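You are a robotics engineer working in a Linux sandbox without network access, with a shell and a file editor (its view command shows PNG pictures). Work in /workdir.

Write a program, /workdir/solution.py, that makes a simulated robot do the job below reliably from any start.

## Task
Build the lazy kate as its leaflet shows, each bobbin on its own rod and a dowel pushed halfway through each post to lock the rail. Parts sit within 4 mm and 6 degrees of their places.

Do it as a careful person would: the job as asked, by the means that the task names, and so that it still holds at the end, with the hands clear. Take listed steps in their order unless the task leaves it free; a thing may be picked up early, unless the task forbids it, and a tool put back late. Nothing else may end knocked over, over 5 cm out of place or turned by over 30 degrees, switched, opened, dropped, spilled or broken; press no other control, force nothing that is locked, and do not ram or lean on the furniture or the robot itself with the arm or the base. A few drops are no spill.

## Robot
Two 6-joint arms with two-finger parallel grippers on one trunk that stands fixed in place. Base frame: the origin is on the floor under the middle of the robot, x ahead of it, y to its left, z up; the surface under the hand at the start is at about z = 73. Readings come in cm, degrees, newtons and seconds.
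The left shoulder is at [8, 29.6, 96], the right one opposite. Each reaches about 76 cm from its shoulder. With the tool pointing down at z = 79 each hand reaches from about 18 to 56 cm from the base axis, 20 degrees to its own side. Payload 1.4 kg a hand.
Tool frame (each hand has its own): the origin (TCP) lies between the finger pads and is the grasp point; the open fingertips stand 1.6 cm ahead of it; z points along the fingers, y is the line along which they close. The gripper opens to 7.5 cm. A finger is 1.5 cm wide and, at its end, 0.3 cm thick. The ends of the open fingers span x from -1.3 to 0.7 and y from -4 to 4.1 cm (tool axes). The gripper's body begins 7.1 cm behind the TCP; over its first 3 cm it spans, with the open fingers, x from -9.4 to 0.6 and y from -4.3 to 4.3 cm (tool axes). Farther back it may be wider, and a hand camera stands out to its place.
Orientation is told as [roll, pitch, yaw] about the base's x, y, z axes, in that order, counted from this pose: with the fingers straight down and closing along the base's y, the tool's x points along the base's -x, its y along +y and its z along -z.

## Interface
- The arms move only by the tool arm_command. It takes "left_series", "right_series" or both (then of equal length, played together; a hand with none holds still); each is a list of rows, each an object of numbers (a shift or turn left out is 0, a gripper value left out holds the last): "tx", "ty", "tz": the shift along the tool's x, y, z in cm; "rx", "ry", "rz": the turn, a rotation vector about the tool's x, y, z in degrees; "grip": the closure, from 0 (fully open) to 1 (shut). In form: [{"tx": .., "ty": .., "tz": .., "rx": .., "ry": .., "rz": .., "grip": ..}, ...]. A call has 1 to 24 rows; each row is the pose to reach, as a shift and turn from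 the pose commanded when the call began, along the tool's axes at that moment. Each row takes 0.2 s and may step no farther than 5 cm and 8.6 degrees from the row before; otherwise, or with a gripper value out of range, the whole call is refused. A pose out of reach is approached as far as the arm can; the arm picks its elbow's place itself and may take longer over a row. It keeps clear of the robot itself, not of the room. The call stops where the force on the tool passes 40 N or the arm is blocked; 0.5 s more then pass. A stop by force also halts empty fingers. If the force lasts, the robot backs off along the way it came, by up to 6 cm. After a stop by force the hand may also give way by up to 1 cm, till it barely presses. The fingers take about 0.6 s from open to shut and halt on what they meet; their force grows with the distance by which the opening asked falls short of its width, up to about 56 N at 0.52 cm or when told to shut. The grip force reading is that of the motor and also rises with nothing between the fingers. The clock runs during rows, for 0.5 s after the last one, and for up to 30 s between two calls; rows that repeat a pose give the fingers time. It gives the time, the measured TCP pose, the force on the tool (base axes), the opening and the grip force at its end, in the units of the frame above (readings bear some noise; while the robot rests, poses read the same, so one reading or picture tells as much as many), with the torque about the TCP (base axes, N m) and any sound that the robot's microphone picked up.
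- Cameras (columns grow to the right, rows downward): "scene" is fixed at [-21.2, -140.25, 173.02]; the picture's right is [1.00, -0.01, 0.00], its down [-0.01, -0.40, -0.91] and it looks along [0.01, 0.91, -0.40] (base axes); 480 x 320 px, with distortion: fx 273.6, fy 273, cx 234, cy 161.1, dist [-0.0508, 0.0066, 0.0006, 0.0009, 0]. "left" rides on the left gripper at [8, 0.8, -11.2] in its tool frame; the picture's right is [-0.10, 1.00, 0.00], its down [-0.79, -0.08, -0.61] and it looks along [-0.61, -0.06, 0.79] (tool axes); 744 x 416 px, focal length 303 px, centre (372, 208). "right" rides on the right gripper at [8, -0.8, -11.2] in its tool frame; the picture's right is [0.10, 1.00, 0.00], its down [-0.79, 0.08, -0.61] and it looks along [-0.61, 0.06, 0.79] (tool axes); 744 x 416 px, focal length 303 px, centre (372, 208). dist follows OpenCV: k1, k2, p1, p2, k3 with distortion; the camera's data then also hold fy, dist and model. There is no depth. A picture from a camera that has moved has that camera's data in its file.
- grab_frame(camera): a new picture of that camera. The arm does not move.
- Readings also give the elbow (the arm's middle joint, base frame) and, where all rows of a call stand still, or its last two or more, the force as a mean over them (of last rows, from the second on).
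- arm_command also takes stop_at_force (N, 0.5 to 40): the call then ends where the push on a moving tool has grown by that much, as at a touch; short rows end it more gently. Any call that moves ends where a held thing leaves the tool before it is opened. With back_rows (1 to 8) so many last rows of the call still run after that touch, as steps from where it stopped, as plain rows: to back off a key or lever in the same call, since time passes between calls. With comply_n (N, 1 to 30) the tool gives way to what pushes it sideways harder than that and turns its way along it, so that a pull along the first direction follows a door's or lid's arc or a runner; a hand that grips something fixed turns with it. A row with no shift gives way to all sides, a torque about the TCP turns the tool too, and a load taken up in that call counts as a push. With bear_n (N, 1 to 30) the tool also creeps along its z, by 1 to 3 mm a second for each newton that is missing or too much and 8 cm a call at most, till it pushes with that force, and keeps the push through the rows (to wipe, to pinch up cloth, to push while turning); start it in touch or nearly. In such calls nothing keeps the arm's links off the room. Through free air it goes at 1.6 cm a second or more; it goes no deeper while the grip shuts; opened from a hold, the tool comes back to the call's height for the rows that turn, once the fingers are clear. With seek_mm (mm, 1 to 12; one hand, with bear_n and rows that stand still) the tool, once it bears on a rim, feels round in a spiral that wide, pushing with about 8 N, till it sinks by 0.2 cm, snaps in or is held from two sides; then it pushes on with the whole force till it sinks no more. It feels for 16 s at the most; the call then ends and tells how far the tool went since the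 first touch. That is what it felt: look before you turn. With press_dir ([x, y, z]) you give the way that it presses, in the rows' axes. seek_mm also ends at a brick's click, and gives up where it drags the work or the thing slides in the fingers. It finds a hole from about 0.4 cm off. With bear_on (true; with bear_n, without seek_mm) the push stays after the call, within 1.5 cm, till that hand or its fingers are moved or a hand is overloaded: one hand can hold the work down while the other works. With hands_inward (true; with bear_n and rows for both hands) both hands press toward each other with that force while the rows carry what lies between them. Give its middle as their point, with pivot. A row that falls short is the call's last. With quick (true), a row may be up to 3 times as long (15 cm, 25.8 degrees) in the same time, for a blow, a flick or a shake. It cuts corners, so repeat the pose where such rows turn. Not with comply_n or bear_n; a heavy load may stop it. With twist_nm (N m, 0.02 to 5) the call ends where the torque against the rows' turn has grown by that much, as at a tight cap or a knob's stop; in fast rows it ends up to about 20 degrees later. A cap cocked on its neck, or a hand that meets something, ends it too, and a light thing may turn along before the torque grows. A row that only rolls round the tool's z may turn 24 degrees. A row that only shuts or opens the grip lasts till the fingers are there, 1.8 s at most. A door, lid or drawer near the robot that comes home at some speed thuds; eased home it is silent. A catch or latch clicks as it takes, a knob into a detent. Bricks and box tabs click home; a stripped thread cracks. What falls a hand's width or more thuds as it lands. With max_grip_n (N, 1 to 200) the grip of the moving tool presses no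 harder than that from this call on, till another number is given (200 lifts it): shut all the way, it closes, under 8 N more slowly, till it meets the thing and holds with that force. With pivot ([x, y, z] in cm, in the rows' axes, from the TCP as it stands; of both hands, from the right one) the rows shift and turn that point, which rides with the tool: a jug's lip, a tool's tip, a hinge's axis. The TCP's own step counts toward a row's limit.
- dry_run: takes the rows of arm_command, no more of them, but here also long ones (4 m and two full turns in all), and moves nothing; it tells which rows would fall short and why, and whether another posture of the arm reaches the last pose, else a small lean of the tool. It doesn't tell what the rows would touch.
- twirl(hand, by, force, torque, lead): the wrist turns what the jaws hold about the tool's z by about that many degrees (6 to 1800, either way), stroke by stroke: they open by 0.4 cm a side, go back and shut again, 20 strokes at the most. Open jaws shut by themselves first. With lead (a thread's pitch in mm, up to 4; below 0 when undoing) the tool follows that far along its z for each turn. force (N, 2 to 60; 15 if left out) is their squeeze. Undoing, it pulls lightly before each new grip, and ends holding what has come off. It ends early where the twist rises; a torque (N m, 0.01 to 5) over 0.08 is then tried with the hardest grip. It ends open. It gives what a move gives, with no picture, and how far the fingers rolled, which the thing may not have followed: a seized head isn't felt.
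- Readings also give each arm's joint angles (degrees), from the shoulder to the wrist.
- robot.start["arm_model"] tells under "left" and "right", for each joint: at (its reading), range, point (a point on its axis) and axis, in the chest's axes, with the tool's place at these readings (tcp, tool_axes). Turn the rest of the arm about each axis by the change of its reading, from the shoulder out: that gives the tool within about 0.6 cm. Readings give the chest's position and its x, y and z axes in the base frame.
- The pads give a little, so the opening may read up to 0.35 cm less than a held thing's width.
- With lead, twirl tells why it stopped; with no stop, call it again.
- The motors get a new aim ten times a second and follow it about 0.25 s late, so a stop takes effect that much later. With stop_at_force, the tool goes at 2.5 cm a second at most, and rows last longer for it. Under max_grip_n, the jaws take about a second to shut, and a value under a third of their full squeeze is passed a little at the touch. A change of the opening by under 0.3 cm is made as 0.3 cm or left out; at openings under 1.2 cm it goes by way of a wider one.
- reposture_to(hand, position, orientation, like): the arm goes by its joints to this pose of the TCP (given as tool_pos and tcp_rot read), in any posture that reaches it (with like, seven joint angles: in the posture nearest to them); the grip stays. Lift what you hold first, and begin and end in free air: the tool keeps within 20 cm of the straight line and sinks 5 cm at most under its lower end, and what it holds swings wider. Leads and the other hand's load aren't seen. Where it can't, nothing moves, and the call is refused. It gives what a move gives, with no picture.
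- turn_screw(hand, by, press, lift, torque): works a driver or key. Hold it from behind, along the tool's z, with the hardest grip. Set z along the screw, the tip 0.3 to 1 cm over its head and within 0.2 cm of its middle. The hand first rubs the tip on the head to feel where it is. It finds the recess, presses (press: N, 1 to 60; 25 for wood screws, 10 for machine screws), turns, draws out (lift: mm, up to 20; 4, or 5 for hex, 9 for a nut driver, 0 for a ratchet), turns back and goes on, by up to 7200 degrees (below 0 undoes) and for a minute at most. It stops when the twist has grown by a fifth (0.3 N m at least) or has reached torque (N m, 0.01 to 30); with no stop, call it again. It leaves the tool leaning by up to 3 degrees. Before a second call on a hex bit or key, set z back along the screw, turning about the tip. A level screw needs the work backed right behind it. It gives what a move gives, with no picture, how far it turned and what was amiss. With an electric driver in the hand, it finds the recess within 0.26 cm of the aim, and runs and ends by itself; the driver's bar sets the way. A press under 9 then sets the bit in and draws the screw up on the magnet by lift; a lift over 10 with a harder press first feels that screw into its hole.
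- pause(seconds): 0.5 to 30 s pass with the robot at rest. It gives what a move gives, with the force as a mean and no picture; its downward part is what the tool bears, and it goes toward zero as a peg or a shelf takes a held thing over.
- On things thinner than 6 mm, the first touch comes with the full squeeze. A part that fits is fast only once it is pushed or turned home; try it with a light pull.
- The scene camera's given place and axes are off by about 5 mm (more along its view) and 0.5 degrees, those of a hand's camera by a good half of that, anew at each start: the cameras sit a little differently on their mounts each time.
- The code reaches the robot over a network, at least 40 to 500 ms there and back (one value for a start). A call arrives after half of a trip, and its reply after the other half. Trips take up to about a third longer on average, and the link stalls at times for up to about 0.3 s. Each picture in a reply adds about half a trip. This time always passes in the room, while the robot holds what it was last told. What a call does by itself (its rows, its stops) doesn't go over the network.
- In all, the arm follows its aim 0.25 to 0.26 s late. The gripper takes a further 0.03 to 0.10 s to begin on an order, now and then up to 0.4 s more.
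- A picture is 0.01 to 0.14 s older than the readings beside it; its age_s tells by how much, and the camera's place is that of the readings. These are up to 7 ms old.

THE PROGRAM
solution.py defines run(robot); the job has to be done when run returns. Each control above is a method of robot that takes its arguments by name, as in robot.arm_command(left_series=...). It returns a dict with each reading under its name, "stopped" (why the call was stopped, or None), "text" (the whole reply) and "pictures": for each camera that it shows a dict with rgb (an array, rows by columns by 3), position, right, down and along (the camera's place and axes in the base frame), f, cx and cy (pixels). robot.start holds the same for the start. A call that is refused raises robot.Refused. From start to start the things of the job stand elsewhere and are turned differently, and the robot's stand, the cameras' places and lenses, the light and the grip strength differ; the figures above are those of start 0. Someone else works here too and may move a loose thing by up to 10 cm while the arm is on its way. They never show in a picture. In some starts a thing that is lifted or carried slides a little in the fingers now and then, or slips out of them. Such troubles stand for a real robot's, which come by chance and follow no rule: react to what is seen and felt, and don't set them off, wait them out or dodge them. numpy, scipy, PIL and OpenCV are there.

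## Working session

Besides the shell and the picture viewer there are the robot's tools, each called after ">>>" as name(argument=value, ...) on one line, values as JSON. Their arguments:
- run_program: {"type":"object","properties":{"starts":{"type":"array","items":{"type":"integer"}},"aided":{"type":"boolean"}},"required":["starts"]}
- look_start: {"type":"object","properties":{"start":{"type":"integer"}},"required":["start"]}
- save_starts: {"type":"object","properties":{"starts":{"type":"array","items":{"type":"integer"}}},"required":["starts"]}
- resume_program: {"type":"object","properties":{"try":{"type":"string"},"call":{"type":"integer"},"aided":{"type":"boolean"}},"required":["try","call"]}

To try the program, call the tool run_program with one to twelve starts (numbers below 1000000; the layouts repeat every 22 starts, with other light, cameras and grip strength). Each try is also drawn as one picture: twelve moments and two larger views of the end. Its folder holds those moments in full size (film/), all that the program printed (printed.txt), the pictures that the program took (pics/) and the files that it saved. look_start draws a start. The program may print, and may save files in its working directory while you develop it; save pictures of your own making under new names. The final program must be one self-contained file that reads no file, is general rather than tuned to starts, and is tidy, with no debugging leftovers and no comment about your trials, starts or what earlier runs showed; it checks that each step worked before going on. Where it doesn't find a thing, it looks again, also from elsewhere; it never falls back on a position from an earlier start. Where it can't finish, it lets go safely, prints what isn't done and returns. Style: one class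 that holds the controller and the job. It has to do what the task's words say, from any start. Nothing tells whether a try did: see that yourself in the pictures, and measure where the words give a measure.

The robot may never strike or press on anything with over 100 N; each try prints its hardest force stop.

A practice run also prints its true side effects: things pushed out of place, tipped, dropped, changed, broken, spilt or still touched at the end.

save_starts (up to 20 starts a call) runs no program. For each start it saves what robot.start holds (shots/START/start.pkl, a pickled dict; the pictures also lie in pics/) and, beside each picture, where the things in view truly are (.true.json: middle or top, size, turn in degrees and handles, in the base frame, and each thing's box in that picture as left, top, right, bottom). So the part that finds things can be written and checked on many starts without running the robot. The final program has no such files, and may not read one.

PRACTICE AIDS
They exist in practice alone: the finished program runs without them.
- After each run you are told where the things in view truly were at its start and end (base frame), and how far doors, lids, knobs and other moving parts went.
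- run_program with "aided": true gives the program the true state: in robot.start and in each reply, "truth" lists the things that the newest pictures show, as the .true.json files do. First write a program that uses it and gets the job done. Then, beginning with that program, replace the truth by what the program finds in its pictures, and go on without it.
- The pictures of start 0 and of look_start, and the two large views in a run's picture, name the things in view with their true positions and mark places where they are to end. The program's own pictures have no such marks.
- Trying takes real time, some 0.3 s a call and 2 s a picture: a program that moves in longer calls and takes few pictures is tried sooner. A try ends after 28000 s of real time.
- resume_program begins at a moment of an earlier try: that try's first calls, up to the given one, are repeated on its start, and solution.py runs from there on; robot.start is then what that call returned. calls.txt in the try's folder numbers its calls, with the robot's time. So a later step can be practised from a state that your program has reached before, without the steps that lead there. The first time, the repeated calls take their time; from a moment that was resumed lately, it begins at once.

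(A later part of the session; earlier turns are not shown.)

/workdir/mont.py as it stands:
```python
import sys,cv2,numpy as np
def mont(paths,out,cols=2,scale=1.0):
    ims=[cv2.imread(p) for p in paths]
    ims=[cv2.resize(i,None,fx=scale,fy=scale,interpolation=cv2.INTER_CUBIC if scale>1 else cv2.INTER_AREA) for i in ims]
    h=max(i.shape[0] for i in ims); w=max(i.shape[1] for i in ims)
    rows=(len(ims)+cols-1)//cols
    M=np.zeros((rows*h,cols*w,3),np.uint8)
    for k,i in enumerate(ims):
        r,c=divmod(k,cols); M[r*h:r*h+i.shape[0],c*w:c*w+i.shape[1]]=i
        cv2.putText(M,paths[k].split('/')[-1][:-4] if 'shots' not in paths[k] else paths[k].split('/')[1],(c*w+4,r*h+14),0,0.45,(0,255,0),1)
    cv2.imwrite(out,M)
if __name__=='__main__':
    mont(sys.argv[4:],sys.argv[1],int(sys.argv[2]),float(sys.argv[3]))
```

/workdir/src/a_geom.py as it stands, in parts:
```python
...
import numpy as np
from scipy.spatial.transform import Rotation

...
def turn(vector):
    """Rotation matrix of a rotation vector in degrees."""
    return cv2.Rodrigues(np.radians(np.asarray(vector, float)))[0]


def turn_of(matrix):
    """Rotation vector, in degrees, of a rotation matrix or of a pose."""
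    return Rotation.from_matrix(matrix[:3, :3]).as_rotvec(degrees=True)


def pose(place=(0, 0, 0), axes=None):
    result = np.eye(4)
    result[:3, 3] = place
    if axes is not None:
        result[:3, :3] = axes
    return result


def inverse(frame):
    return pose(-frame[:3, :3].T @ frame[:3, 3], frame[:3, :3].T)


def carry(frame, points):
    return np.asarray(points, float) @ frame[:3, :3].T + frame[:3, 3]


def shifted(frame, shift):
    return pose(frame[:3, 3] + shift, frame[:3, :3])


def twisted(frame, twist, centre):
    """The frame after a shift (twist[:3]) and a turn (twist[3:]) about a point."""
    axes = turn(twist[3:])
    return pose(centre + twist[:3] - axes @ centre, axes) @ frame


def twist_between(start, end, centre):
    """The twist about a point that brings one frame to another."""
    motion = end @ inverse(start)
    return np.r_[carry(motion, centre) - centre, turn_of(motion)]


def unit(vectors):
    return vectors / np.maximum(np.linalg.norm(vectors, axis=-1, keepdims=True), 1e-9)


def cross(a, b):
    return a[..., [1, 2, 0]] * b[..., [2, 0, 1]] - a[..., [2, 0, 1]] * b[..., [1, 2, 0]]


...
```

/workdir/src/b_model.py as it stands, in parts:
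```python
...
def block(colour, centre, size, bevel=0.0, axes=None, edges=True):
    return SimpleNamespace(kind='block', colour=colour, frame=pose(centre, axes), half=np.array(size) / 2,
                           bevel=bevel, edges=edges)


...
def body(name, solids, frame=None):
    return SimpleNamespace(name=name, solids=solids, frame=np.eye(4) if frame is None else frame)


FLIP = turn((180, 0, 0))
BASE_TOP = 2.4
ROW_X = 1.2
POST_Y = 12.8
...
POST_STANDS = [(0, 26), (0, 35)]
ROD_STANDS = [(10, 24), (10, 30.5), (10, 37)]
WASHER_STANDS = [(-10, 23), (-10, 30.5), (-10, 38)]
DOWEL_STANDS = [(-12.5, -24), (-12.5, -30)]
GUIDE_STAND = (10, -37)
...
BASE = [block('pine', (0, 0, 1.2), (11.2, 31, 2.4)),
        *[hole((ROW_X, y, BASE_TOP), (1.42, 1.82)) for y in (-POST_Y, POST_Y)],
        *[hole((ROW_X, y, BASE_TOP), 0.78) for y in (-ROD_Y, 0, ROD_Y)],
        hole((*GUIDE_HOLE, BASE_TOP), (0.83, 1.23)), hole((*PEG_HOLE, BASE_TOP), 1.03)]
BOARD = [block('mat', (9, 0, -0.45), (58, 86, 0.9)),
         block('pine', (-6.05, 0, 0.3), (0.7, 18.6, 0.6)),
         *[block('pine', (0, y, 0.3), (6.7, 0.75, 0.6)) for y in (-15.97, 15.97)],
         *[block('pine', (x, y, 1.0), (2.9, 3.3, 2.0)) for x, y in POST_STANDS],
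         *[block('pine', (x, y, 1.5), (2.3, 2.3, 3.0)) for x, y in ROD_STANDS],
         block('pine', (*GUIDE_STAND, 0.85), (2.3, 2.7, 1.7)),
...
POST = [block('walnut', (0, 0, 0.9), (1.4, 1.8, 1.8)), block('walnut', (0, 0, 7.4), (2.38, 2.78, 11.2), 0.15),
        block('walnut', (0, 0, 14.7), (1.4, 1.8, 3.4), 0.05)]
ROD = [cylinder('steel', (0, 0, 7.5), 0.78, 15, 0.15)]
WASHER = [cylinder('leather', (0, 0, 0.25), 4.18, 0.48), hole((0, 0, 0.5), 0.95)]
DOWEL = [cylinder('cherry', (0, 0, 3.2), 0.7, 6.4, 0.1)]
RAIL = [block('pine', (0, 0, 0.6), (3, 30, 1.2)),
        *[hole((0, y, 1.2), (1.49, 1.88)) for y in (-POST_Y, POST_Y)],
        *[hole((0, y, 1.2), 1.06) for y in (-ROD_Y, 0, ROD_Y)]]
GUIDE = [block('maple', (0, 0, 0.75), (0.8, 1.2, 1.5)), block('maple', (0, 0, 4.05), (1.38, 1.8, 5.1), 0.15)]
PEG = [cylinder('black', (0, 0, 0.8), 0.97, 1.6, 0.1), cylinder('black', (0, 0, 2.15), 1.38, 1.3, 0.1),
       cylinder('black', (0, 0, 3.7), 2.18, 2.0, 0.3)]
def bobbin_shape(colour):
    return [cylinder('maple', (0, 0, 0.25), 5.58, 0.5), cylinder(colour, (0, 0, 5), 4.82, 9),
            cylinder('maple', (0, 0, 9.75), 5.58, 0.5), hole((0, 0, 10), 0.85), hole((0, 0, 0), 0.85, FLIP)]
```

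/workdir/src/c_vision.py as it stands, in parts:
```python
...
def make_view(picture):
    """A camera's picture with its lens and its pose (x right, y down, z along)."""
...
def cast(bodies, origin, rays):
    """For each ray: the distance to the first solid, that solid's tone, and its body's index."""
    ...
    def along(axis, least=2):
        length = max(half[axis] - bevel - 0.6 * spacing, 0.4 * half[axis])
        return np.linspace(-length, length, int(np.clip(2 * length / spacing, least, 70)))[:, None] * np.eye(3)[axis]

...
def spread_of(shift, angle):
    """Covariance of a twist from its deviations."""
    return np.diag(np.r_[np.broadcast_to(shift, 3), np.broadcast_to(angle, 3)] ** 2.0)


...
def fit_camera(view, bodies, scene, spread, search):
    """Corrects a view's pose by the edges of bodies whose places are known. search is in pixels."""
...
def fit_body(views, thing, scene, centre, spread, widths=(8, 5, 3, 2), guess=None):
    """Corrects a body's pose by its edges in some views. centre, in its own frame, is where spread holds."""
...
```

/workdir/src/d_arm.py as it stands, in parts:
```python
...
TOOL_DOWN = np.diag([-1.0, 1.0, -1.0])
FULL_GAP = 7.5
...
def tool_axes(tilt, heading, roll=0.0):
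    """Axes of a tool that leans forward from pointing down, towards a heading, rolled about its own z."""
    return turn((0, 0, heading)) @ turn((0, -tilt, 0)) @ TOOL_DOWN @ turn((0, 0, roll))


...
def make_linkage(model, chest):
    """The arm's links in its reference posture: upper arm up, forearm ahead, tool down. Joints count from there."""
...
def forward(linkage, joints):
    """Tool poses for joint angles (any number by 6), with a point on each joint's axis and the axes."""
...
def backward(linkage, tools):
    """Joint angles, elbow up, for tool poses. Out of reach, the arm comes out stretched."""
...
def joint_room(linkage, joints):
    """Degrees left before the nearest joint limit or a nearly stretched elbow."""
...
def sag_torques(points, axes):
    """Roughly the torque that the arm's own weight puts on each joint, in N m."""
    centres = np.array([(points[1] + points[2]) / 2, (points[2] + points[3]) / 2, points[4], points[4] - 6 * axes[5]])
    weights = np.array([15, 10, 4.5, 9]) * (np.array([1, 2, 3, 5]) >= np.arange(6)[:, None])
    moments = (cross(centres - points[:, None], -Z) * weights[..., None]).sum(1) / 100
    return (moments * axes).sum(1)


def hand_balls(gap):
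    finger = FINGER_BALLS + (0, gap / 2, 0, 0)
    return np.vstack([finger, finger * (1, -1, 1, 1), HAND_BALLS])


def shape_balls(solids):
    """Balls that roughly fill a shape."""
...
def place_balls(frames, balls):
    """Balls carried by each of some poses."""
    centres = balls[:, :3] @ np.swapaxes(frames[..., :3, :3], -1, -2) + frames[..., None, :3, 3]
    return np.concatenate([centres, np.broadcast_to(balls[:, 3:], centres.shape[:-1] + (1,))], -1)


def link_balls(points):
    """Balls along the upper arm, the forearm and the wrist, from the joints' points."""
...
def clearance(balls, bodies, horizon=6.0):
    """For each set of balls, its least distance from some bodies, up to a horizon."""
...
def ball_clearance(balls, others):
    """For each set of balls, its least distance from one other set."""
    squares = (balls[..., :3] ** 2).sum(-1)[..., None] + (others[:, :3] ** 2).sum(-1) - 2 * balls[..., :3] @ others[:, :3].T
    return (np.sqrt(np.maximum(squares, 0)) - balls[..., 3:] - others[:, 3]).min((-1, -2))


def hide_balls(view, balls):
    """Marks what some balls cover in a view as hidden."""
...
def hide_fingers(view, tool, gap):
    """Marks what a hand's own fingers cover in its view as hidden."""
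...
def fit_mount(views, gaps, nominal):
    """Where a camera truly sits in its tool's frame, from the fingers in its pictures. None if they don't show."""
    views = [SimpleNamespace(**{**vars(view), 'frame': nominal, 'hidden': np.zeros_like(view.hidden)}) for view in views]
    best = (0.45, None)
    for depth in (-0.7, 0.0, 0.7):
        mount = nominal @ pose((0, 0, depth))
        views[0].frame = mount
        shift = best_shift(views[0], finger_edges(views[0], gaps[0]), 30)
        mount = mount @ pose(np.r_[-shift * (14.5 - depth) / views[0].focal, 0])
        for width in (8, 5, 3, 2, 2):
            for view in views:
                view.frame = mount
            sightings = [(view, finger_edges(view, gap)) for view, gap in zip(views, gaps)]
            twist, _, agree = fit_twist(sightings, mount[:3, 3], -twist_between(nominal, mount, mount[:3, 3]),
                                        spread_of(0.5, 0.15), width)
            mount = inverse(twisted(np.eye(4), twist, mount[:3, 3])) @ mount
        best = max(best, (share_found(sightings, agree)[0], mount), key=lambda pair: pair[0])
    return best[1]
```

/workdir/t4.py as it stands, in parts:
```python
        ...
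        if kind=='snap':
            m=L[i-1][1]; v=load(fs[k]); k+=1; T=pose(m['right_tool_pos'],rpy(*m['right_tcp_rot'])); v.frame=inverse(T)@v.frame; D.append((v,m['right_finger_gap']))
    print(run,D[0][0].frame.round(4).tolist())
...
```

```bash
cd /workdir; cat > src/e_errors.py <<'E'
# ---------------------------------------------------------------- where an arm truly is

# An arm's errors, six numbers each: its foot's pose, joint offsets, flex, backlash, passing joint errors,
# the tool's pose on the wrist, and the pose of the held part in the fingers.
FOOT, JOINT_TERMS, PASSING, BEND, HOLD = slice(0, 6), slice(6, 30), slice(24, 30), slice(30, 36), slice(36, 42)
ERROR_SPREAD = np.array([[3, 3, 2, 1.2, 1.2, 3], [2.5] * 6, [0.01, 0.15, 0.2, 0.5, 0.5, 0.3], [0.1] * 6,
                         [0.08, 0.08, 0.1, 0.15, 0.15, 0.15], [0.25, 0.25, 0.25, 0.4, 0.4, 0.4], [0.01] * 6]).ravel()
USUAL_TERMS = np.array([[0] * 6, [0, 0.12, 0.15, 0.6, 0.6, 0], [-0.1] * 6, [0] * 6], float)
PICTURE_NOISE = spread_of(0.02, 0.05)


def read_pose(reply, side):
    axes = Rotation.from_euler('xyz', reply[side + '_tcp_rot'], degrees=True).as_matrix()
    return pose(reply[side + '_tool_pos'], axes @ TOOL_DOWN)


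def make_arm(start, side):
    linkage = make_linkage(start['arm_model'][side], np.array(start['chest position']))
    read = read_pose(start, side)
    camera = inverse(read) @ make_view(start['pictures'][side]).frame
    arm = SimpleNamespace(side=side, linkage=linkage, read=read, read_joints=backward(linkage, read),
                          read_camera=camera, camera=camera, gap=start[side + '_finger_gap'], sense=np.zeros(6),
                          foot=np.eye(4), terms=USUAL_TERMS.copy(), bend=np.eye(4), hold=np.eye(4), part=None,
                          spread=np.diag(ERROR_SPREAD ** 2))
    locate(arm)
    return arm


def error_factors(arm, joints):
    """What each of the joint terms is multiplied by in a posture."""
    return np.array([np.ones(6), sag_torques(*forward(arm.linkage, joints)[1:]), arm.sense, np.ones(6)])


def locate(arm):
    """Works out the true joints and tool pose from the readings, and carries the held part along."""
    arm.joints = arm.read_joints + (arm.terms * error_factors(arm, arm.read_joints)).sum(0)
    arm.tool = tool_at(arm, arm.joints)
    if arm.part:
        arm.part.frame = arm.tool @ arm.hold


def tool_at(arm, joints):
    return arm.foot @ forward(arm.linkage, joints)[0] @ arm.bend


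def joints_for(arm, tools):
    return backward(arm.linkage, inverse(arm.foot) @ tools @ inverse(arm.bend))


def reading_for(arm, joints):
    """The pose that the tool would read in a true posture."""
    guess = joints - arm.joints + arm.read_joints
    return forward(arm.linkage, joints - (arm.terms * error_factors(arm, guess)).sum(0))[0]


def follow(arm, read):
    """Takes in a new reading. The farther the arm went, the less is left of its passing errors."""
    joints = backward(arm.linkage, read)
    step = joints - arm.read_joints
    arm.read, arm.read_joints, arm.sense = read, joints, np.clip(arm.sense + step / 0.2, -1, 1)
    keep = np.ones(len(ERROR_SPREAD))
    keep[PASSING] = np.exp(-np.abs(step).sum() / 60 - np.minimum(np.abs(step), 1) / 8)
    arm.terms[3] *= keep[PASSING]
    arm.spread = arm.spread * np.outer(keep, keep) + np.diag((1 - keep ** 2) * ERROR_SPREAD ** 2)
    locate(arm)


def error_slopes(arm, centre, of_arm=1.0, of_hold=0.0):
    """The twist about a point that each error gives the tool (of_arm) and a part within the fingers (of_hold)."""
    def screws(points, axes):
        return np.hstack([np.radians(cross(axes, centre - points)), axes]).T

    def free(frame):
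        return np.hstack([np.vstack([frame[:3, :3], np.zeros((3, 3))]), screws(frame[:3, 3], frame[:3, :3].T)])

    points, axes = forward(arm.linkage, arm.joints)[1:]
    joints = screws(carry(arm.foot, points), axes @ arm.foot[:3, :3].T)
    own = np.hstack([free(np.eye(4)), *[joints * factor for factor in error_factors(arm, arm.read_joints)],
                     free(arm.tool)])
    return np.hstack([of_arm * own, of_hold * free(arm.tool)])


def absorb(arm, slopes, twist, prior, posterior, trust=0.15):
    """Kalman update of an arm's errors by a fit that went from a prior to a posterior spread and found a twist."""
    seen = trust * (np.linalg.inv(posterior) - np.linalg.inv(prior))
    soften = np.linalg.inv(np.eye(6) + seen @ PICTURE_NOISE)
    seen, pull = soften @ seen, trust * soften @ np.linalg.solve(posterior, twist)
    gain = arm.spread @ slopes.T @ np.linalg.inv(np.eye(6) + seen @ slopes @ arm.spread @ slopes.T)
    step = gain @ pull
    spread = arm.spread - gain @ seen @ slopes @ arm.spread
    arm.spread = (spread + spread.T) / 2
    arm.terms += step[JOINT_TERMS].reshape(4, 6)
    arm.foot = twisted(arm.foot, step[FOOT], np.zeros(3))
    arm.bend = arm.bend @ twisted(np.eye(4), step[BEND], np.zeros(3))
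    arm.hold = twisted(arm.hold, step[HOLD], np.zeros(3))
    locate(arm)


def doubt_hold(arm, shift, angle):
    """Forgets how exactly the held part lies in the fingers; the pads fix it in three ways of the six."""
    arm.spread[HOLD], arm.spread[:, HOLD] = 0, 0
    arm.spread[HOLD, HOLD] = spread_of((shift, 0.04, shift), (0.8, angle, 0.8))


E
cat > src/f_ctrl.py <<'E'
class Trouble(Exception):
    """A step did not work."""


class LazyKate:
    """The controller and the job."""

    def __init__(self, robot):
        self.robot = robot
        self.reply = robot.start
        self.left, self.right = self.arms = [make_arm(robot.start, side) for side in ('left', 'right')]
        self.fixed = [body('board', BOARD), body('base', BASE)]
        self.room = [body('table', TABLE), body('leaflet', LEAFLET)]
        self.parts = []
        for arm in self.arms:
            arm.foot = pose(-np.array(KIT_GUESS))
            locate(arm)

    # ------------------------------------------------------------ moving

    def other(self, arm):
        return self.right if arm is self.left else self.left

    @property
    def scene(self):
        return self.fixed + self.room + self.parts

    def command(self, arm, rows, **options):
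        """Sends rows to one arm and takes in the readings. Gives the reason of a stop, if any."""
        self.reply = self.robot.arm_command(**{arm.side + '_series': rows}, **options)
        for each in self.arms:
            each.gap = self.reply[each.side + '_finger_gap']
            follow(each, read_pose(self.reply, each.side))
        self.trace(arm, rows, options)
        return self.reply['stopped']

    def play(self, arm, postures, rest=1, **options):
        """Runs through true postures, one a row."""
        aims = [reading_for(arm, joints) for joints in postures]
        aims += aims[-1:] * rest
        origin = arm.read
        for first in range(0, len(aims), 24):
            steps = [inverse(origin) @ aim for aim in aims[first:first + 24]]
            rows = [dict(zip(('tx', 'ty', 'tz', 'rx', 'ry', 'rz'), np.r_[step[:3, 3], turn_of(step)].tolist()))
                    for step in steps]
            stopped = self.command(arm, rows, **options)
            if stopped:
                return stopped
            origin = origin @ steps[-1]
        return None

    def slide(self, arm, tool, step=1.0, **options):
        """Moves the tool in a straight line."""
        start = arm.tool
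        twist = twist_between(start, tool, start[:3, 3])
        count = max(int(np.ceil(max(np.linalg.norm(twist[:3]), np.linalg.norm(twist[3:]) / 2.5) / step)), 1)
        tools = np.array([twisted(start, twist * (k + 1) / count, start[:3, 3]) for k in range(count)])
        return self.play(arm, joints_for(arm, tools), **options)

    def settle(self, arm, tool, point=(0, 0, 0), within=0.05, tries=5):
        """Nudges the tool until a point of it is where it should be. Gives the distance left."""
        for attempt in range(tries + 1):
            centre = carry(arm.tool, point)
            twist = twist_between(arm.tool, tool, centre)
            miss = max(np.linalg.norm(twist[:3]), np.linalg.norm(twist[3:]) / 12)
            if miss < within or attempt == tries:
                return miss
            self.slide(arm, twisted(arm.tool, twist * (1.0 if miss > 0.4 else 0.7), centre))

    def set_gap(self, arm, gap, force=200):
        self.command(arm, [{'grip': float(np.clip(1 - gap / FULL_GAP, 0, 1))}], max_grip_n=force)

    def arm_balls(self, arm, joints, gap):
        tools, points, _ = forward(arm.linkage, joints)
        hand = place_balls(arm.foot @ tools @ arm.bend, hand_balls(gap))
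        return np.concatenate([hand, link_balls(carry(arm.foot, points))], -2)

    def load_balls(self, arm):
        return place_balls(arm.hold, shape_balls(arm.part.solids)) if arm.part else np.zeros((0, 4))

    def all_balls(self, arm):
        return np.vstack([self.arm_balls(arm, arm.joints, arm.gap), place_balls(arm.tool, self.load_balls(arm))])

    def room_for(self, arm, joints, gap, skip=(), load=None, alone=False):
        """For each posture, the clearance of the arm, and of a load, from the things and from the other arm."""
        balls = self.arm_balls(arm, joints, gap)
        if load is not None:
            balls = np.concatenate([balls, place_balls(tool_at(arm, joints), load)], -2)
        skip = [*skip, *[each.part for each in self.arms]]
        things = [thing for thing in self.scene if not any(thing is other for other in skip)]
        least = clearance(balls, things + [body('trunk', TRUNK, arm.foot)])
        if alone:
            return least
        return np.minimum(least, ball_clearance(balls, self.all_balls(self.other(arm))) - 2.5)

    def find_route(self, arm, goal):
        """Postures to pass through on a free way to a goal, by a lazily checked road map."""
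        load, ends = self.load_balls(arm), np.array([arm.joints, goal])
        end_room = self.room_for(arm, ends, arm.gap, load=load)
        end_places = tool_at(arm, ends)[:, :3, 3]

        def free(joints):
            away = np.linalg.norm(tool_at(arm, joints)[:, None, :3, 3] - end_places, axis=-1)
            need = np.minimum((end_room - 0.3 + 0.2 * away).min(1), 2.5)
            return self.room_for(arm, joints, arm.gap, load=load) > need

        random = np.random.default_rng(len(self.parts))
        nodes, known = ends, {}
        for spread in (0, 10, 20, 35):
            lifts = np.array([(0, -a, -b, a + b - c, 0, 0) for a, b, c in ((8, 0, 0), (18, 0, 8), (30, -8, 15))])
            extra = (ends[:, None] + lifts).reshape(-1, 6)
            extra = np.vstack([extra, (extra[:3] + extra[3:]) / 2])
            if spread:
                extra = np.repeat(extra, 7, 0) + random.normal(0, spread, (7 * len(extra), 6))
            extra = extra[joint_room(arm.linkage, extra) > 5]
            nodes = np.vstack([nodes, extra[free(extra)]]) if len(extra) else nodes
            costs = np.linalg.norm((nodes[:, None] - nodes) * JOINT_LEVERS, axis=-1) + 5
            for (a, b), good in known.items():
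                costs[a, b] = costs[b, a] = costs[a, b] if good else np.inf
            for _ in range(60):
                lengths, before = dijkstra(costs, indices=1, return_predecessors=True)
                if not np.isfinite(lengths[0]):
                    break
                path = [0]
                while path[-1] != 1:
                    path.append(before[path[-1]])
                for a, b in zip(path, path[1:]):
                    if (a, b) not in known:
                        known[a, b] = free(np.linspace(nodes[a], nodes[b], int(costs[a, b] / 1.5))).all()
                    if not known[a, b]:
                        costs[a, b] = costs[b, a] = np.inf
                        break
                else:
                    return nodes[path]
        raise Trouble(f'no free way for the {arm.side} arm')

    def travel(self, arm, tool):
        """Takes the tool to a pose by a free way, slowly where it is tight."""
        route = self.find_route(arm, joints_for(arm, tool))
        postures = []
        for start, end in zip(route, route[1:]):
            fine = np.linspace(start, end, int(np.linalg.norm((end - start) * JOINT_LEVERS) / 0.5) + 2)
            tools = tool_at(arm, fine)
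            room = self.room_for(arm, fine[::4], arm.gap, load=self.load_balls(arm)).repeat(4)[:len(fine) - 1]
            shifts = np.linalg.norm(np.diff(tools[:, :3, 3], axis=0), axis=1)
            turns = np.degrees(np.linalg.norm(np.diff(tools[:, :3, :3], axis=0), axis=(1, 2)) / np.sqrt(2))
            rows = np.r_[0, np.cumsum(np.maximum(shifts, turns / 1.8) / np.clip(0.8 + 0.55 * room, 1.0, 3.6))]
            marks = np.linspace(0, rows[-1], int(rows[-1]) + 2)[1:]
            postures += [start + (end - start) * share for share in np.interp(marks, rows, np.linspace(0, 1, len(rows)))]
        stopped = self.play(arm, postures, rest=2)
        if stopped:
            raise Trouble(f'the {arm.side} arm was stopped: {stopped}')

    # ------------------------------------------------------------ looking

    def snap(self, arm):
        """A picture from a hand's camera, with the fingers and the other arm masked."""
        view = make_view(self.robot.grab_frame(camera=arm.side)['pictures'][arm.side])
        follow(arm, view.frame @ inverse(arm.read_camera))
        view.frame = arm.tool @ arm.camera
        hide_fingers(view, arm.tool, arm.gap)
        other = self.other(arm)
        hide_balls(view, self.arm_balls(other, other.joints, other.gap))
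        return view

    def look(self, arm):
        """Takes a picture and corrects the arm's errors by the base and the stands in it."""
        view = self.snap(arm)
        self.anchor(arm, view)
        return view

    def anchor(self, arm, view):
        guess = view.frame = arm.tool @ arm.camera
        slopes = error_slopes(arm, guess[:3, 3])
        prior = 3 * slopes @ arm.spread @ slopes.T + spread_of(0.1, 0.3)
        search = np.clip(8 * np.sqrt(prior[3:, 3:].trace()), 8, 45)
        fit = fit_camera(view, self.fixed, self.scene, prior, search)
        view.anchored = fit.share > 0.6 and fit.count > 40
        twist = twist_between(guess, view.frame, guess[:3, 3])
        self.note('anchor', arm.side, round(fit.share, 2), fit.count, twist)
        if view.anchored:
            absorb(arm, slopes, twist, prior, fit.spread)
        else:
            view.frame = guess

E
cat >> src/b_model.py <<'E'
TABLE = [block('table', (9, 0, -2.4), (70, 150, 3), edges=False)]
LEAFLET = [block('paper', (28.1, 0, 13.25), (0.6, 42, 32.6), axes=turn((0, 35.6, 0)), edges=False)]
TRUNK = [block('black', (-4, 0, 70), (28, 72, 46))]
KIT_GUESS = (44, 3, 73.9)


E
sed -i 's/^from scipy.spatial.transform import Rotation/from scipy.sparse.csgraph import dijkstra\nfrom scipy.spatial.transform import Rotation/' src/a_geom.py
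sed -i 's/^CAMERA_IN_TOOL = .*/JOINT_LEVERS = np.array([0.8, 0.8, 0.6, 0.35, 0.3, 0.2])/' src/d_arm.py
python mont.py v/m.png 2 2.0 shots/0/pics/000_scene.png shots/9/pics/000_scene.png shots/3/pics/000_scene.png shots/19/pics/000_scene.png
```

```text
(no output)
```

View /workdir/v/m.png

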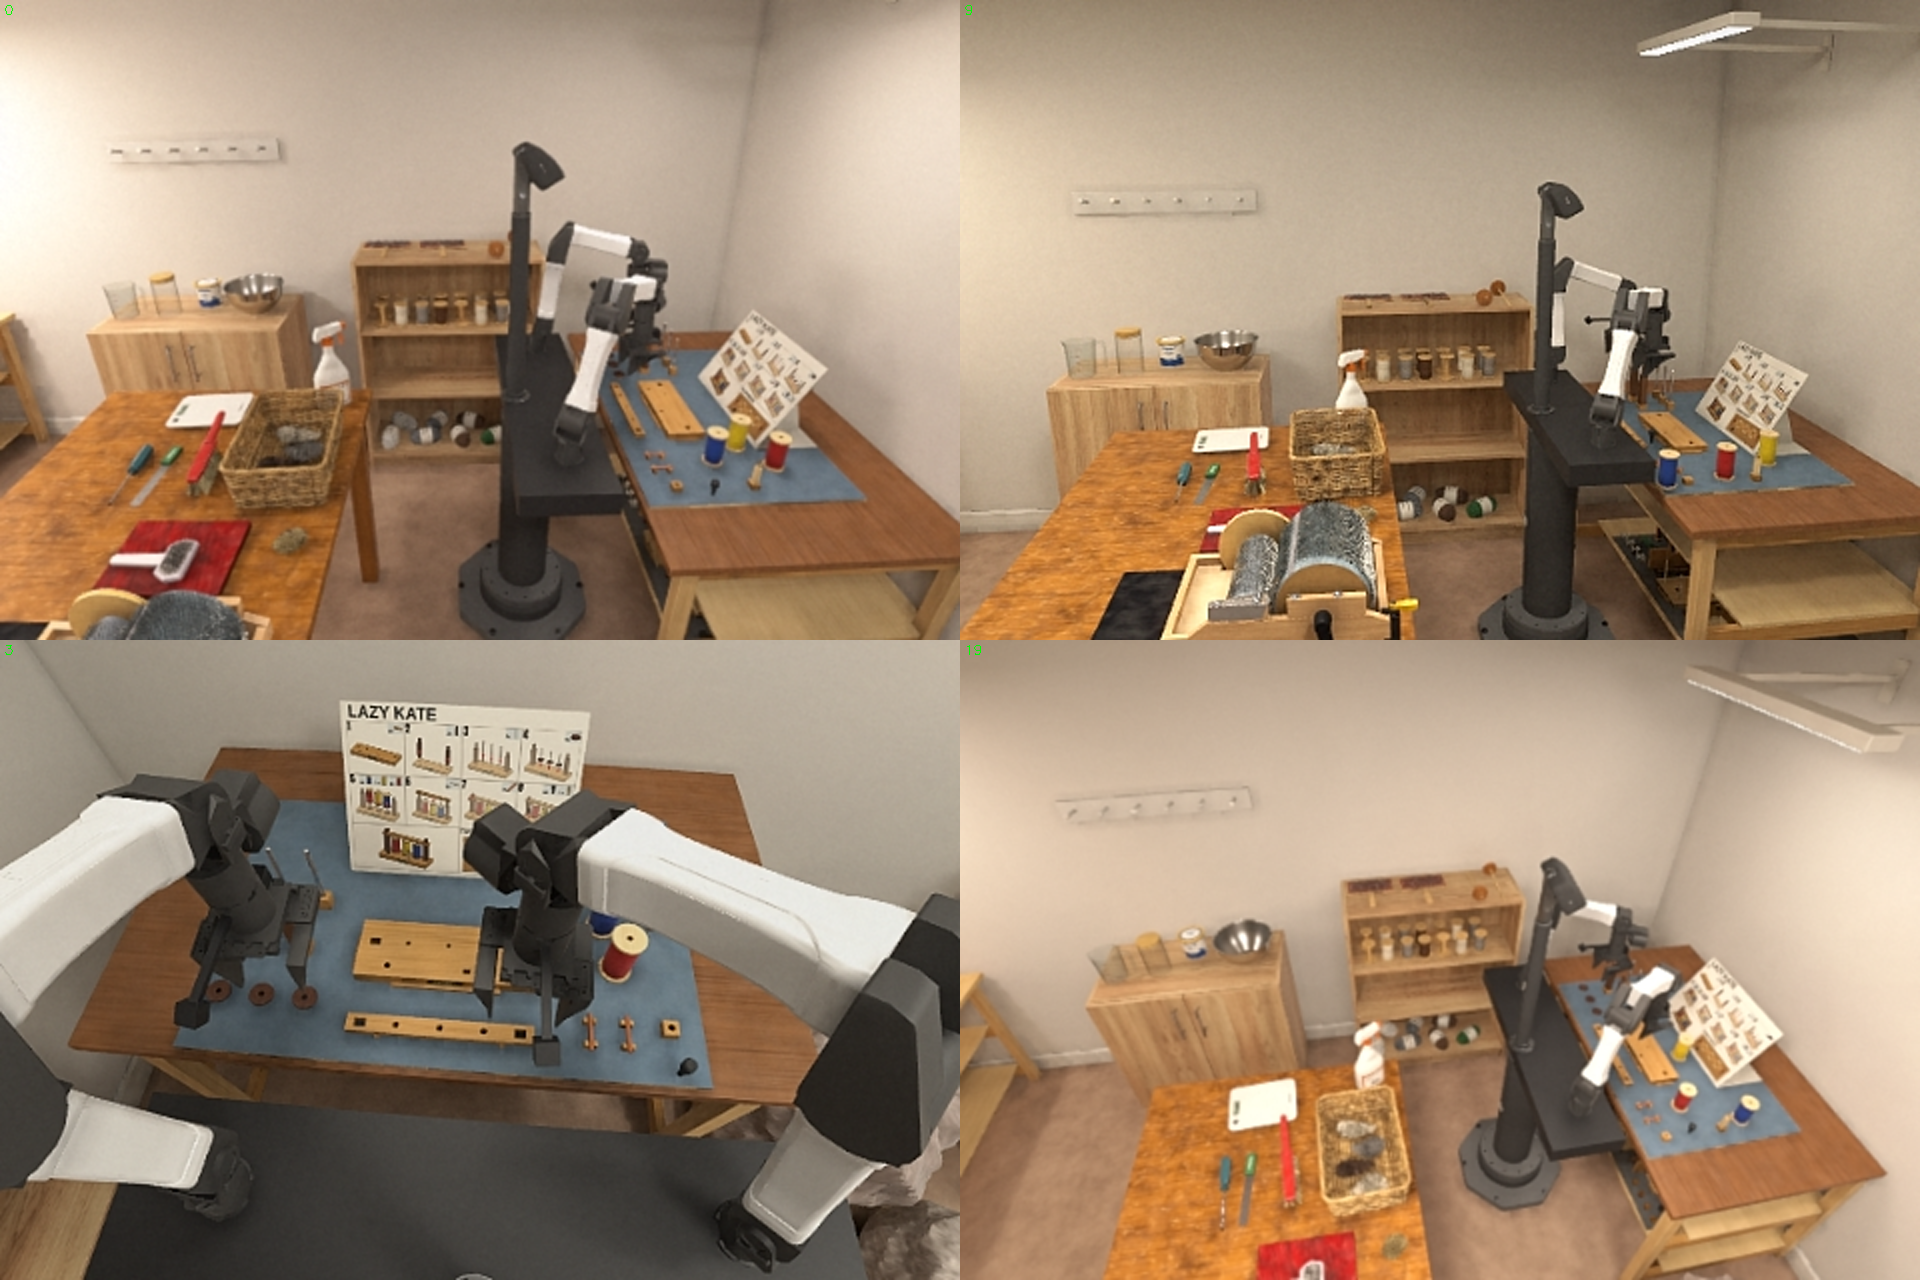

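```bash
cd /workdir; python - <<'E'
import re
s=open('src/b_model.py').read()
s=s.replace("TRUNK = [block('black', (-4, 0, 70), (28, 72, 46))]","TRUNK = [block('black', (1, 0, 70), (26, 92, 40)), block('black', (-2, 0, 120), (10, 10, 70))]")
s=s.rstrip('\n')+'''


def make_part(name, solids, frame, width, turns, tilts, heights, flips=False, force=200):
    """A loose part. It looks the same after any of so many turns about its z and, if it flips, end for end.

    It is gripped across its z, at some heights on it, by a tool at some tilts from its z.
    """
    part = body(name, solids, frame)
    length = max(solid.frame[2, 3] + solid.half[2] for solid in solids)
    twins = [pose(axes=turn((0, 0, 360 * k / turns))) for k in range(turns)]
    twins += [twin @ pose((0, 0, length), FLIP) for twin in twins if flips]
    vars(part).update(length=length, middle=np.array([0, 0, length / 2]), twins=np.array(twins), round=turns > 2,
                      width=width, tilts=tilts, heights=heights, force=force, spread=spread_of(0.15, 1.0))
    return part


'''
open('src/b_model.py','w').write(s)
E
cat > src/g_see.py <<'E'
    def vantage(self, arm, points, distances, merit=None, skip=(), blockers=None):
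        """A free tool pose from which the camera shows some points well, and if it can the base too."""
        points = np.atleast_2d(points).astype(float)
        target = points.mean(0)
        axes = np.array([tool_axes(tilt, heading) for tilt in (-10, 5, 20, 35, 50, 65) for heading in range(-120, 121, 15)])
        spots = np.array([carry(arm.camera, unit(np.array([side, -0.25, 1])) * distance)
                          for side in (-0.45, 0, 0.45) for distance in distances])
        tools = np.tile(np.eye(4), (len(axes) * len(spots), 1, 1))
        tools[:, :3, :3] = axes.repeat(len(spots), 0)
        tools[:, :3, 3] = target - (spots @ axes.transpose(0, 2, 1)).reshape(-1, 3)
        tools = np.concatenate([arm.tool[None], tools])
        joints = joints_for(arm, tools)
        slack = joint_room(arm.linkage, joints)
        tools, joints, slack = tools[slack > 6], joints[slack > 6], slack[slack > 6]
        cameras = tools @ arm.camera
        eyes = cameras[:, :3, 3]

        def framed(places):
            local = (places - eyes[:, None]) @ cameras[:, :3, :3]
            across, down = np.abs(local[..., 0]) / local[..., 2], local[..., 1] / local[..., 2]
            return (local[..., 2] > 0) & (across < 1.1) & (down > -0.63) & ((down < -0.17) | (across < 0.23) & (down < 0.25))

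        seen = framed(points)
        things = [thing for thing in self.scene if not any(thing is other for other in skip)]
        blockers = self.all_balls(self.other(arm)) if blockers is None else blockers
        for k, point in enumerate(points):
            rays, lengths = unit(eyes - point), np.linalg.norm(eyes - point, axis=1)
            along = np.clip(rays @ (blockers[:, :3] - point).T, 0, lengths[:, None])
            beside = np.linalg.norm(point + along[..., None] * rays[:, None] - blockers[:, :3], axis=-1)
            seen[:, k] &= (cast(things, point, rays)[0] > lengths) & np.all(beside > blockers[:, 3] + 0.3, axis=1)
        corners = np.array([(x, y, BASE_TOP) for x in (-5.6, 5.6) for y in (-15.5, -5, 5, 15.5)])
        score = (10 * seen.mean(1) + 3 * np.sqrt(framed(corners).mean(1)) + np.minimum(slack, 15) / 15
                 - np.linalg.norm(eyes - target, axis=1) / 8 - np.linalg.norm((joints - arm.joints) * JOINT_LEVERS, axis=1) / 60)
        if merit:
            score += merit(unit(target - eyes))
        for batch in np.array_split(np.argsort(-score), len(score) // 40 + 1):
            room = np.minimum(self.room_for(arm, joints[batch], arm.gap, load=self.load_balls(arm), alone=True),
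                              ball_clearance(self.arm_balls(arm, joints[batch], arm.gap), blockers) - 3)
            if np.any(room > 2.5):
                return tools[batch[np.argmax(room > 2.5)]]
        raise Trouble(f'no place for the {arm.side} camera to look from')

    def find_kit(self):
        """Finds where each camera sits on its hand and where the kit lies."""
        self.parts = [body('unknown things', [block('room', (0, 0, 8), (70, 150, 18))])]
        for arm, side in zip(self.arms, (1, -1)):
            self.travel(arm, pose((-17, 24 * side, 27), tool_axes(5, -25 * side)))
        self.parts = []
        for arm in self.arms:
            view = self.snap(arm)
            mount = fit_mount([view, make_view(self.robot.start['pictures'][arm.side])], [arm.gap] * 2, arm.read_camera)
            if mount is not None:
                arm.camera = mount
            self.note('mount', arm.side, twist_between(arm.read_camera, arm.camera, arm.camera[:3, 3]))
            view.hidden[:] = False
            hide_fingers(view, view.frame @ inverse(arm.camera), arm.gap)
            guess, best = arm.tool @ arm.camera, (0.55, None)
            for shift in sorted(((x, y, 0) for x in range(-12, 13, 4) for y in range(-24, 25, 4)), key=np.linalg.norm):
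                view.frame = shifted(guess, shift)
                fit = fit_camera(view, self.fixed, self.scene, spread_of(3, 3), 25)
                best = max(best, (fit.share * (fit.count > 100), view.frame), key=lambda pair: pair[0])
                if best[0] > 0.68:
                    break
            self.note('kit', best[0], shift)
            if best[1] is None:
                raise Trouble('the base was not found')
            centre = np.array([0, 0, BASE_TOP])
            shift = centre - carry(guess @ inverse(best[1]), centre)
            for each in self.arms[self.arms.index(arm):]:
                each.foot = shifted(each.foot, shift * (1, 1, 0))
                locate(each)
            self.anchor(arm, view)
            if not view.anchored:
                raise Trouble('the base was not found')

    def sight(self, arm, view, part, widths=(6, 4, 2.5, 2)):
        """Corrects the pose of a part that no hand holds by a view. Tells whether it was seen there."""
        guess, centre = part.frame, carry(part.frame, part.middle)
        slopes = error_slopes(arm, centre)
        prior = part.spread + slopes @ arm.spread @ slopes.T + spread_of(0.02, 0.05)
        fit = fit_body([view], part, self.scene, part.middle, prior, widths)
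        found = fit.share > 0.55 and fit.count >= 12
        self.note('sight', arm.side, part.name, round(fit.share, 2), fit.count, twist_between(guess, part.frame, centre))
        if found:
            part.spread = np.linalg.inv(0.15 * np.linalg.inv(fit.spread) + 0.85 * np.linalg.inv(prior))
        else:
            part.frame = guess
        return found

    def sight_held(self, arm, view, witness=None, widths=(8, 5, 3, 2, 2)):
        """Corrects the pose of the part in a hand by that hand's own view or by a witness's."""
        part = arm.part
        guess, centre = part.frame, carry(part.frame, part.middle)
        slopes = error_slopes(arm, centre, float(witness is not None), 1.0)
        prior = 2 * slopes @ arm.spread @ slopes.T + spread_of(0.03, 0.1)
        fit = fit_body([view], part, self.scene, part.middle, prior, widths)
        twist, part.frame = twist_between(guess, part.frame, centre), guess
        found = fit.share > 0.55 and fit.count >= 12
        self.note('held', arm.side, 'witness' if witness else 'own', part.name, round(fit.share, 2), fit.count, twist)
        if found:
            absorb(arm, slopes, twist, prior, fit.spread)
        return found

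E
cat > src/h_grasp.py <<'E'
    # ------------------------------------------------------------ gripping

    def rate_grips(self, arm, part, frame, grips, path, skip=()):
        """How good each grip (a tool pose in the part's frame) is with the part at a pose and along some shifts."""
        gap = min(part.width + 2.0, FULL_GAP)
        tools = frame @ grips.reshape(-1, 4, 4)
        score = np.zeros(len(tools))
        stations = [(tools, 0.15), (tools @ pose((0, 0, -4)), 0.5)] + [(pose(shift) @ tools, 0.15) for shift in path]
        postures = [joints_for(arm, station) for station, _ in stations]
        slack = np.min([joint_room(arm.linkage, joints) for joints in postures], axis=0)
        score = np.where(slack > 5, np.minimum(slack, 25) / 12 - np.abs(postures[0][:, 4]) / 60, -np.inf)
        for joints, (_, need) in zip(postures, stations):
            alive = np.flatnonzero(np.isfinite(score))
            if len(alive):
                room = self.room_for(arm, joints[alive], gap, [part, *skip], alone=True)
                score[alive] += np.where(room > need, np.minimum(room, 1.5) * 2 / len(stations), -np.inf)
        return score.reshape(grips.shape[:-2])

    def list_grips(self, part):
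        """Kinds of grip by their equal variants, as tool poses in the part's frame, and how welcome each kind is."""
        kinds, merits = [], []
        for (height, bonus) in part.heights:
            for tilt, liking in part.tilts:
                for heading in (0,) if part.round else (0, 90):
                    grip = pose((0, 0, height), tool_axes(tilt, heading))
                    hand = place_balls(grip, hand_balls(FULL_GAP)[-len(HAND_BALLS):])
                    if clearance(hand, [body(part.name, part.solids)]) > 0.4:
                        kinds.append(part.twins @ grip)
                        merits.append(bonus + liking)
        return np.array(kinds), np.array(merits)

    def plan_grip(self, part, goal, lift, entry, arms):
        """The best arm and grip to take a part and bring it to a goal: (score, arm, grip, tool at the goal)."""
        grips, merits = self.list_grips(part)
        best = (-np.inf, None, None, None)
        for arm in arms:
            taking = self.rate_grips(arm, part, part.frame, grips, [lift])
            kinds = np.flatnonzero(np.isfinite(taking.max(1)))
            if not len(kinds):
                continue
            placing = self.rate_grips(arm, part, goal, grips[kinds], [entry])
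            scores = merits[kinds] + taking[kinds].max(1) + placing.max(1)
            k = np.argmax(scores)
            if scores[k] > best[0]:
                best = (scores[k], arm, grips[kinds[k], np.argmax(taking[kinds[k]])], goal @ grips[kinds[k], np.argmax(placing[k])])
        return best

    def take(self, arm, part, grip, lift):
        """Grips a part and lifts it."""
        self.set_gap(arm, FULL_GAP)
        self.travel(arm, part.frame @ grip @ pose((0, 0, -6)))
        self.sight(arm, self.look(arm), part)
        self.set_gap(arm, min(part.width + 2.0, FULL_GAP))
        self.slide(arm, part.frame @ grip @ pose((0, 0, -3)))
        self.sight(arm, self.look(arm), part)
        self.slide(arm, part.frame @ grip, 0.7)
        self.note('settle', self.settle(arm, part.frame @ grip, within=0.08))
        self.set_gap(arm, 0, part.force)
        arm.part, arm.hold = part, inverse(arm.tool) @ part.frame
        self.note('hold', twist_between(inverse(grip), arm.hold, np.zeros(3)))
        doubt_hold(arm, 0.15, 2.0)
        self.slide(arm, shifted(arm.tool, lift), 0.6)

E
cat > dbg.py <<'E'
import pickle, time, traceback, os
np.set_printoptions(precision=2, suppress=True, linewidth=170)
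class Rec:
    def __init__(s, robot): s.r=robot; s.start=robot.start; s.Refused=robot.Refused; s.log=[]; s.n=0; s.truth=robot.start.get('truth')
    def __getattr__(s, name):
        f=getattr(s.r,name)
        def g(**kw):
            rep=f(**kw); s.n+=1
            if rep.get('truth'): s.truth=rep['truth']
            s.log.append((name,kw,{**rep,'pictures':{c:{a:b for a,b in p.items() if a!='rgb'} for c,p in (rep.get('pictures') or {}).items()}}))
            return rep
        return g
OUT=open('notes.txt','w')
def _note(self,*a): print(f'[{self.robot.n}]',*a,file=OUT,flush=True)
def _trace(self,arm,rows,options):
    r=self.reply; s=arm.side
    extra=[l for l in r['text'].split('\n') if l.strip() and not any(l.startswith(k) for k in ('time','left_','right_','chest','truth','  '))]
    self.note(f"t={r['time']} {s} n={len(rows)} {options} last={np.array([rows[-1].get(k,0) for k in ('tx','ty','tz','rx','ry','rz')])} tool={arm.tool[:3,3]} F={r[s+'_wrist_force']} gap={arm.gap} stop={r['stopped']}", ' | '.join(extra)[:400])
LazyKate.note=_note; LazyKate.trace=_trace
def true_things(k,name):
    T=k.robot.truth; T=T['things'] if isinstance(T,dict) else T
    return [(np.round(np.array(t['centre'])-k.K,2).tolist(),t['yaw'],t['tilt']) for t in T if name in t['name']]
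def checkpoint(k,name):
    r=k.robot; k.robot=None; rep=k.reply; k.reply=None
    pickle.dump(dict(vars(k)),open(f'ck_{name}_{r.n}.pkl','wb')); k.robot=r; k.reply=rep
def restore(robot,path):
    k=LazyKate.__new__(LazyKate); vars(k).update(pickle.load(open(path,'rb'))); k.robot=robot; k.reply=robot.start; return k
def run(robot):
    rec=Rec(robot); t0=time.time(); c0=time.process_time()
    try: main(rec)
    except Exception: traceback.print_exc(file=OUT); print(traceback.format_exc()[-600:])
    pickle.dump((({k:v for k,v in robot.start.items() if k!='pictures'},{c:{a:b for a,b in p.items() if a!='rgb'} for c,p in (robot.start.get('pictures') or {}).items()}),rec.log),open('log.pkl','wb'))
    print('calls',rec.n,'real',round(time.time()-t0),'cpu',round(time.process_time()-c0))
E
cat > mk.py <<'E'
import glob,sys
src=''.join(open(f).read() for f in sorted(glob.glob('/workdir/src/[a-y]_*.py')))
open('/workdir/solution.py','w').write(src+'\n'+open('/workdir/dbg.py').read()+'\n'+open(sys.argv[1]).read())
compile(open('/workdir/solution.py').read(),'s','exec')
E
cat > x1.py <<'E'
def setup(k,K):
    k.K=np.array(K)
    side=[(t,0) for t in (30,40,50,60,70)]
    k.posts=[make_part('post',POST,pose((x,y,.2)),2.8,2,[(30,0),(40,0),(50,0),(60,-.3),(70,-.6)],[(9,0),(10.5,0),(12,-.3)]) for x,y in POST_STANDS]
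    k.rods=[make_part('rod',ROD,pose((x,y,0)),0.8,24,[(30,0),(40,0),(50,0),(60,-.3),(70,-.6)],[(7,0.3),(8.5,0),(10,-.3)]) for x,y in ROD_STANDS]
    k.washers=[make_part('washer',WASHER,pose((x,y,.8)),4.2,24,[(40,0),(45,0.5),(50,1)],[(.6,0)],force=20) for x,y in WASHER_STANDS]
    k.dowels=[make_part('dowel',DOWEL,pose((x-3.2,y,1.53),turn((0,90,0))),.7,24,side,[(1,0)]) for x,y in DOWEL_STANDS]
    k.guide=make_part('guide',GUIDE,pose((*GUIDE_STAND,.2)),1.8,2,side,[(5,0)])
    k.parts=k.posts+k.rods+k.washers+k.dowels+[k.guide]
    T=k.robot.start['truth']; T=T['things'] if isinstance(T,dict) else T
    k.bobbins={}
    for t in T:
        c=np.array(t['centre'])-k.K; n=t['name']
        if n=='top rail': k.rail=make_part('rail',RAIL,pose(c-.6*Z,turn((0,0,t['yaw']+90))),3,2,side,[(1,0)]); k.parts.append(k.rail)
        if 'plying' in n:
            b=make_part(n.split()[0],bobbin_shape(n.split()[0]),pose(c-5*Z),4.8,24,[(50,0),(60,0),(70,0)],[(5,0),(6.5,0),(8,-.5)],force=30); k.bobbins[b.name]=b; k.parts.append(b)
        if 'tension peg' in n: k.peg=make_part('peg',PEG,pose(c-2.35*Z),2.2,24,[(0,0),(15,0),(30,0),(45,0)],[(3.7,0)]); k.parts.append(k.peg)
def text(k): k.note('   TEXT',k.reply['text'].replace('\n',' | ')[:900])
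def hover(k,part,goal,lift,way,travel,arms,tip,name):
    t0=time.process_time()
    score,arm,grip,end=k.plan_grip(part,goal,lift,-way*(travel+2),arms)
    k.note('plan',score,arm.side,'grip',grip[:3,3],'toolz',(part.frame@grip)[:3,2],'->',end[:3,2],'cpu',time.process_time()-t0)
    goal=end@inverse(grip)
    oth=k.other(arm)
    k.take(arm,part,grip,lift)
    v=k.look(arm); k.sight_held(arm,v)
    above=shifted(goal,-way*(travel+2))
    hj=joints_for(arm,np.array([shifted(end,-way*(travel+2)),end]))
    blockers=k.arm_balls(arm,hj,part.width+2).reshape(-1,4)
    mouth=carry(shifted(goal,-way*travel),tip); own=unit((mouth-(end@arm.camera)[:3,3])*(1,1,0))
    w=k.vantage(oth,[mouth-way*.3,mouth-way*2,mouth-way*5],(22,26,31),lambda r:3*np.linalg.norm(cross(r,own),axis=1),[part],blockers)
    k.travel(oth,w)
    k.travel(arm,above@inverse(arm.hold))
    for gap in (2,.4,.4):
        tgt=shifted(goal,-way*(travel+gap))
        k.slide(arm,tgt@inverse(arm.hold),.5)
        k.note('settle',k.settle(arm,tgt@inverse(arm.hold),carry(arm.hold,tip)))
        v=k.look(arm); k.sight_held(arm,v); w=k.look(oth); k.sight_held(arm,w,oth)
        k.note('ERR tip',twist_between(tgt,part.frame,carry(part.frame,tip)),'mid',carry(part.frame,part.middle),true_things(k,name))
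    return arm,oth,goal
def observe(k,arm,oth,goal,tip,name,part):
    v=k.look(arm); w=k.look(oth)
    if arm.part: k.sight_held(arm,v); k.sight_held(arm,w,oth)
    else: part.spread=spread_of(.3,2); k.sight(oth,w,part); k.sight(arm,v,part)
    k.note('ERR goal',twist_between(goal,part.frame,carry(part.frame,tip)),'mid',carry(part.frame,part.middle),true_things(k,name))
def release(k,arm):
    part=arm.part; arm.part=None; k.set_gap(arm,min(part.width+2,7.5)); k.slide(arm,arm.tool@pose((0,0,-6)),.8)
def main(robot):
    k=LazyKate(robot); k.find_kit(); setup(k,(46.5,8,73.9))
    for a in k.arms: k.note(a.side,inverse(a.foot)[:3,3],turn_of(a.foot),a.terms)
    for a in k.arms:
        v=k.look(a)
        for p in k.parts: k.sight(a,v,p)
    for part,y in zip(k.posts,(-POST_Y,POST_Y)):
        arm,oth,goal=hover(k,part,pose((ROW_X,y,BASE_TOP-1.8)),4*Z,-Z,1.8,[k.left],np.zeros(3),'post')
        checkpoint(k,'hover')
        k.command(arm,[{}]*3,bear_n=12,seek_mm=4,press_dir=(arm.tool[:3,:3].T@-Z).tolist()); text(k)
        observe(k,arm,oth,goal,np.zeros(3),'post',part)
        release(k,arm); observe(k,arm,oth,goal,np.zeros(3),'post',part)
        checkpoint(k,'post')
E
python mk.py x1.py; python - <<'E'
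import pickle
s=pickle.load(open('/workdir/runs/008_start0/log.pkl','rb'))
print(s[3][1]['text'])
E
```

```text
time: 7.9
left_tool_pos: [39.91, 12.06, 99.97]
left_tcp_rot: [0.0, -29.7, -0.2]
left_wrist_force: [0.2, -0.3, 1.8]
left_moment: [-0.01, -0.01, 0.0]
left_finger_gap: 7.5
left_grip_force: 0.1
left_joint angles: [31.3, 9.0, 0.0, 92.1, 52.9, 104.8, 27.6]
left_elbow: [11.19, 26.79, 122.11]
right_tool_pos: [38.39, -5.03, 108.46]
right_tcp_rot: [-0.1, -80.0, 89.8]
right_wrist_force: [-3.1, -0.8, -2.1]
right_moment: [-0.02, -0.02, -0.03]
right_finger_gap: 7.5
right_grip_force: 0.0
right_joint angles: [16.2, 0.5, 0.0, 109.7, 11.6, 19.2, -30.3]
right_elbow: [8.1, -29.39, 122.39]
right joints allow a turn about the tool's z of: [150.0, -90.0]
chest position: [-0.02, -0.0, 95.99]
chest axes: [[1.0, 0.0, 0.0], [0.0, 1.0, 0.0], [0.0, 0.0, 1.0]]
```

>>> run_program(starts=[0], aided=true)

```text
start 0: the program ran to its end; ended at 107 s after 89 calls; force stops 0; side effects: none; picture: runs/009_start0/film.png
truly, at the start (base frame, cm): steel bobbin rod middle [56.5, 45.0, 81.4], turned -90.0 degrees; leather brake washer middle [36.5, 46.0, 74.9], turned -90.0 degrees; red plying bobbin middle [66.3, -20.8, 78.9], turned -77.0 degrees; steel bobbin rod middle [56.5, 38.5, 81.4], turned -90.0 degrees; leather brake washer middle [36.5, 38.5, 74.9], turned -90.0 degrees; yellow plying bobbin middle [59.4, -11.7, 78.9], turned 57.0 degrees; steel bobbin rod middle [56.5, 32.0, 81.4], turned -90.0 degrees; leather brake washer middle [36.5, 31.0, 74.9], turned -90.0 degrees; blue plying bobbin middle [50.0, -17.8, 78.9], turned 162.0 degrees; end post middle [46.5, 43.0, 82.3], turned -90.0 degrees; locking dowel middle [34.0, -16.0, 75.4], turned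 -90.0 degrees; end post middle [46.5, 34.0, 82.3], turned -90.0 degrees; locking dowel middle [34.0, -22.0, 75.4], turned -90.0 degrees; top rail middle [32.5, 8.0, 75.3], turned -90.0 degrees; wooden yarn guide middle [56.5, -29.0, 78.3], turned -90.0 degrees; black tension peg middle [44.3, -31.5, 76.2], turned 7.0 degrees
truly, at the end (base frame, cm): steel bobbin rod middle [56.5, 45.0, 81.4], turned -90.0 degrees; leather brake washer middle [36.5, 46.0, 74.9], turned -90.0 degrees; red plying bobbin middle [66.3, -20.8, 78.9], turned -77.0 degrees; steel bobbin rod middle [56.5, 38.5, 81.4], turned -90.0 degrees; leather brake washer middle [36.5, 38.5, 74.9], turned -90.0 degrees; yellow plying bobbin middle [59.4, -11.7, 78.9], turned 57.0 degrees; steel bobbin rod middle [56.5, 32.0, 81.4], turned -90.0 degrees; leather brake washer middle [36.5, 31.0, 74.9], turned -90.0 degrees; blue plying bobbin middle [50.0, -17.8, 78.9], turned 162.0 degrees; end post middle [47.7, 20.8, 82.7], turned -90.0 degrees; end post middle [47.7, -4.8, 82.7], turned -90.0 degrees; top rail middle [32.5, 8.0, 75.3], turned -90.0 degrees; wooden yarn guide middle [56.5, -29.0, 78.3], turned -90.0 degrees; black tension peg middle [44.3, -31.5, 76.2], turned 7.0 degrees; lazy kate base middle [46.5, 8.0, 75.1], turned -90.0 degrees; blue work board middle [55.5, 8.0, 74.9], turned -90.0 degrees
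calls 89 real 59 cpu 6
```

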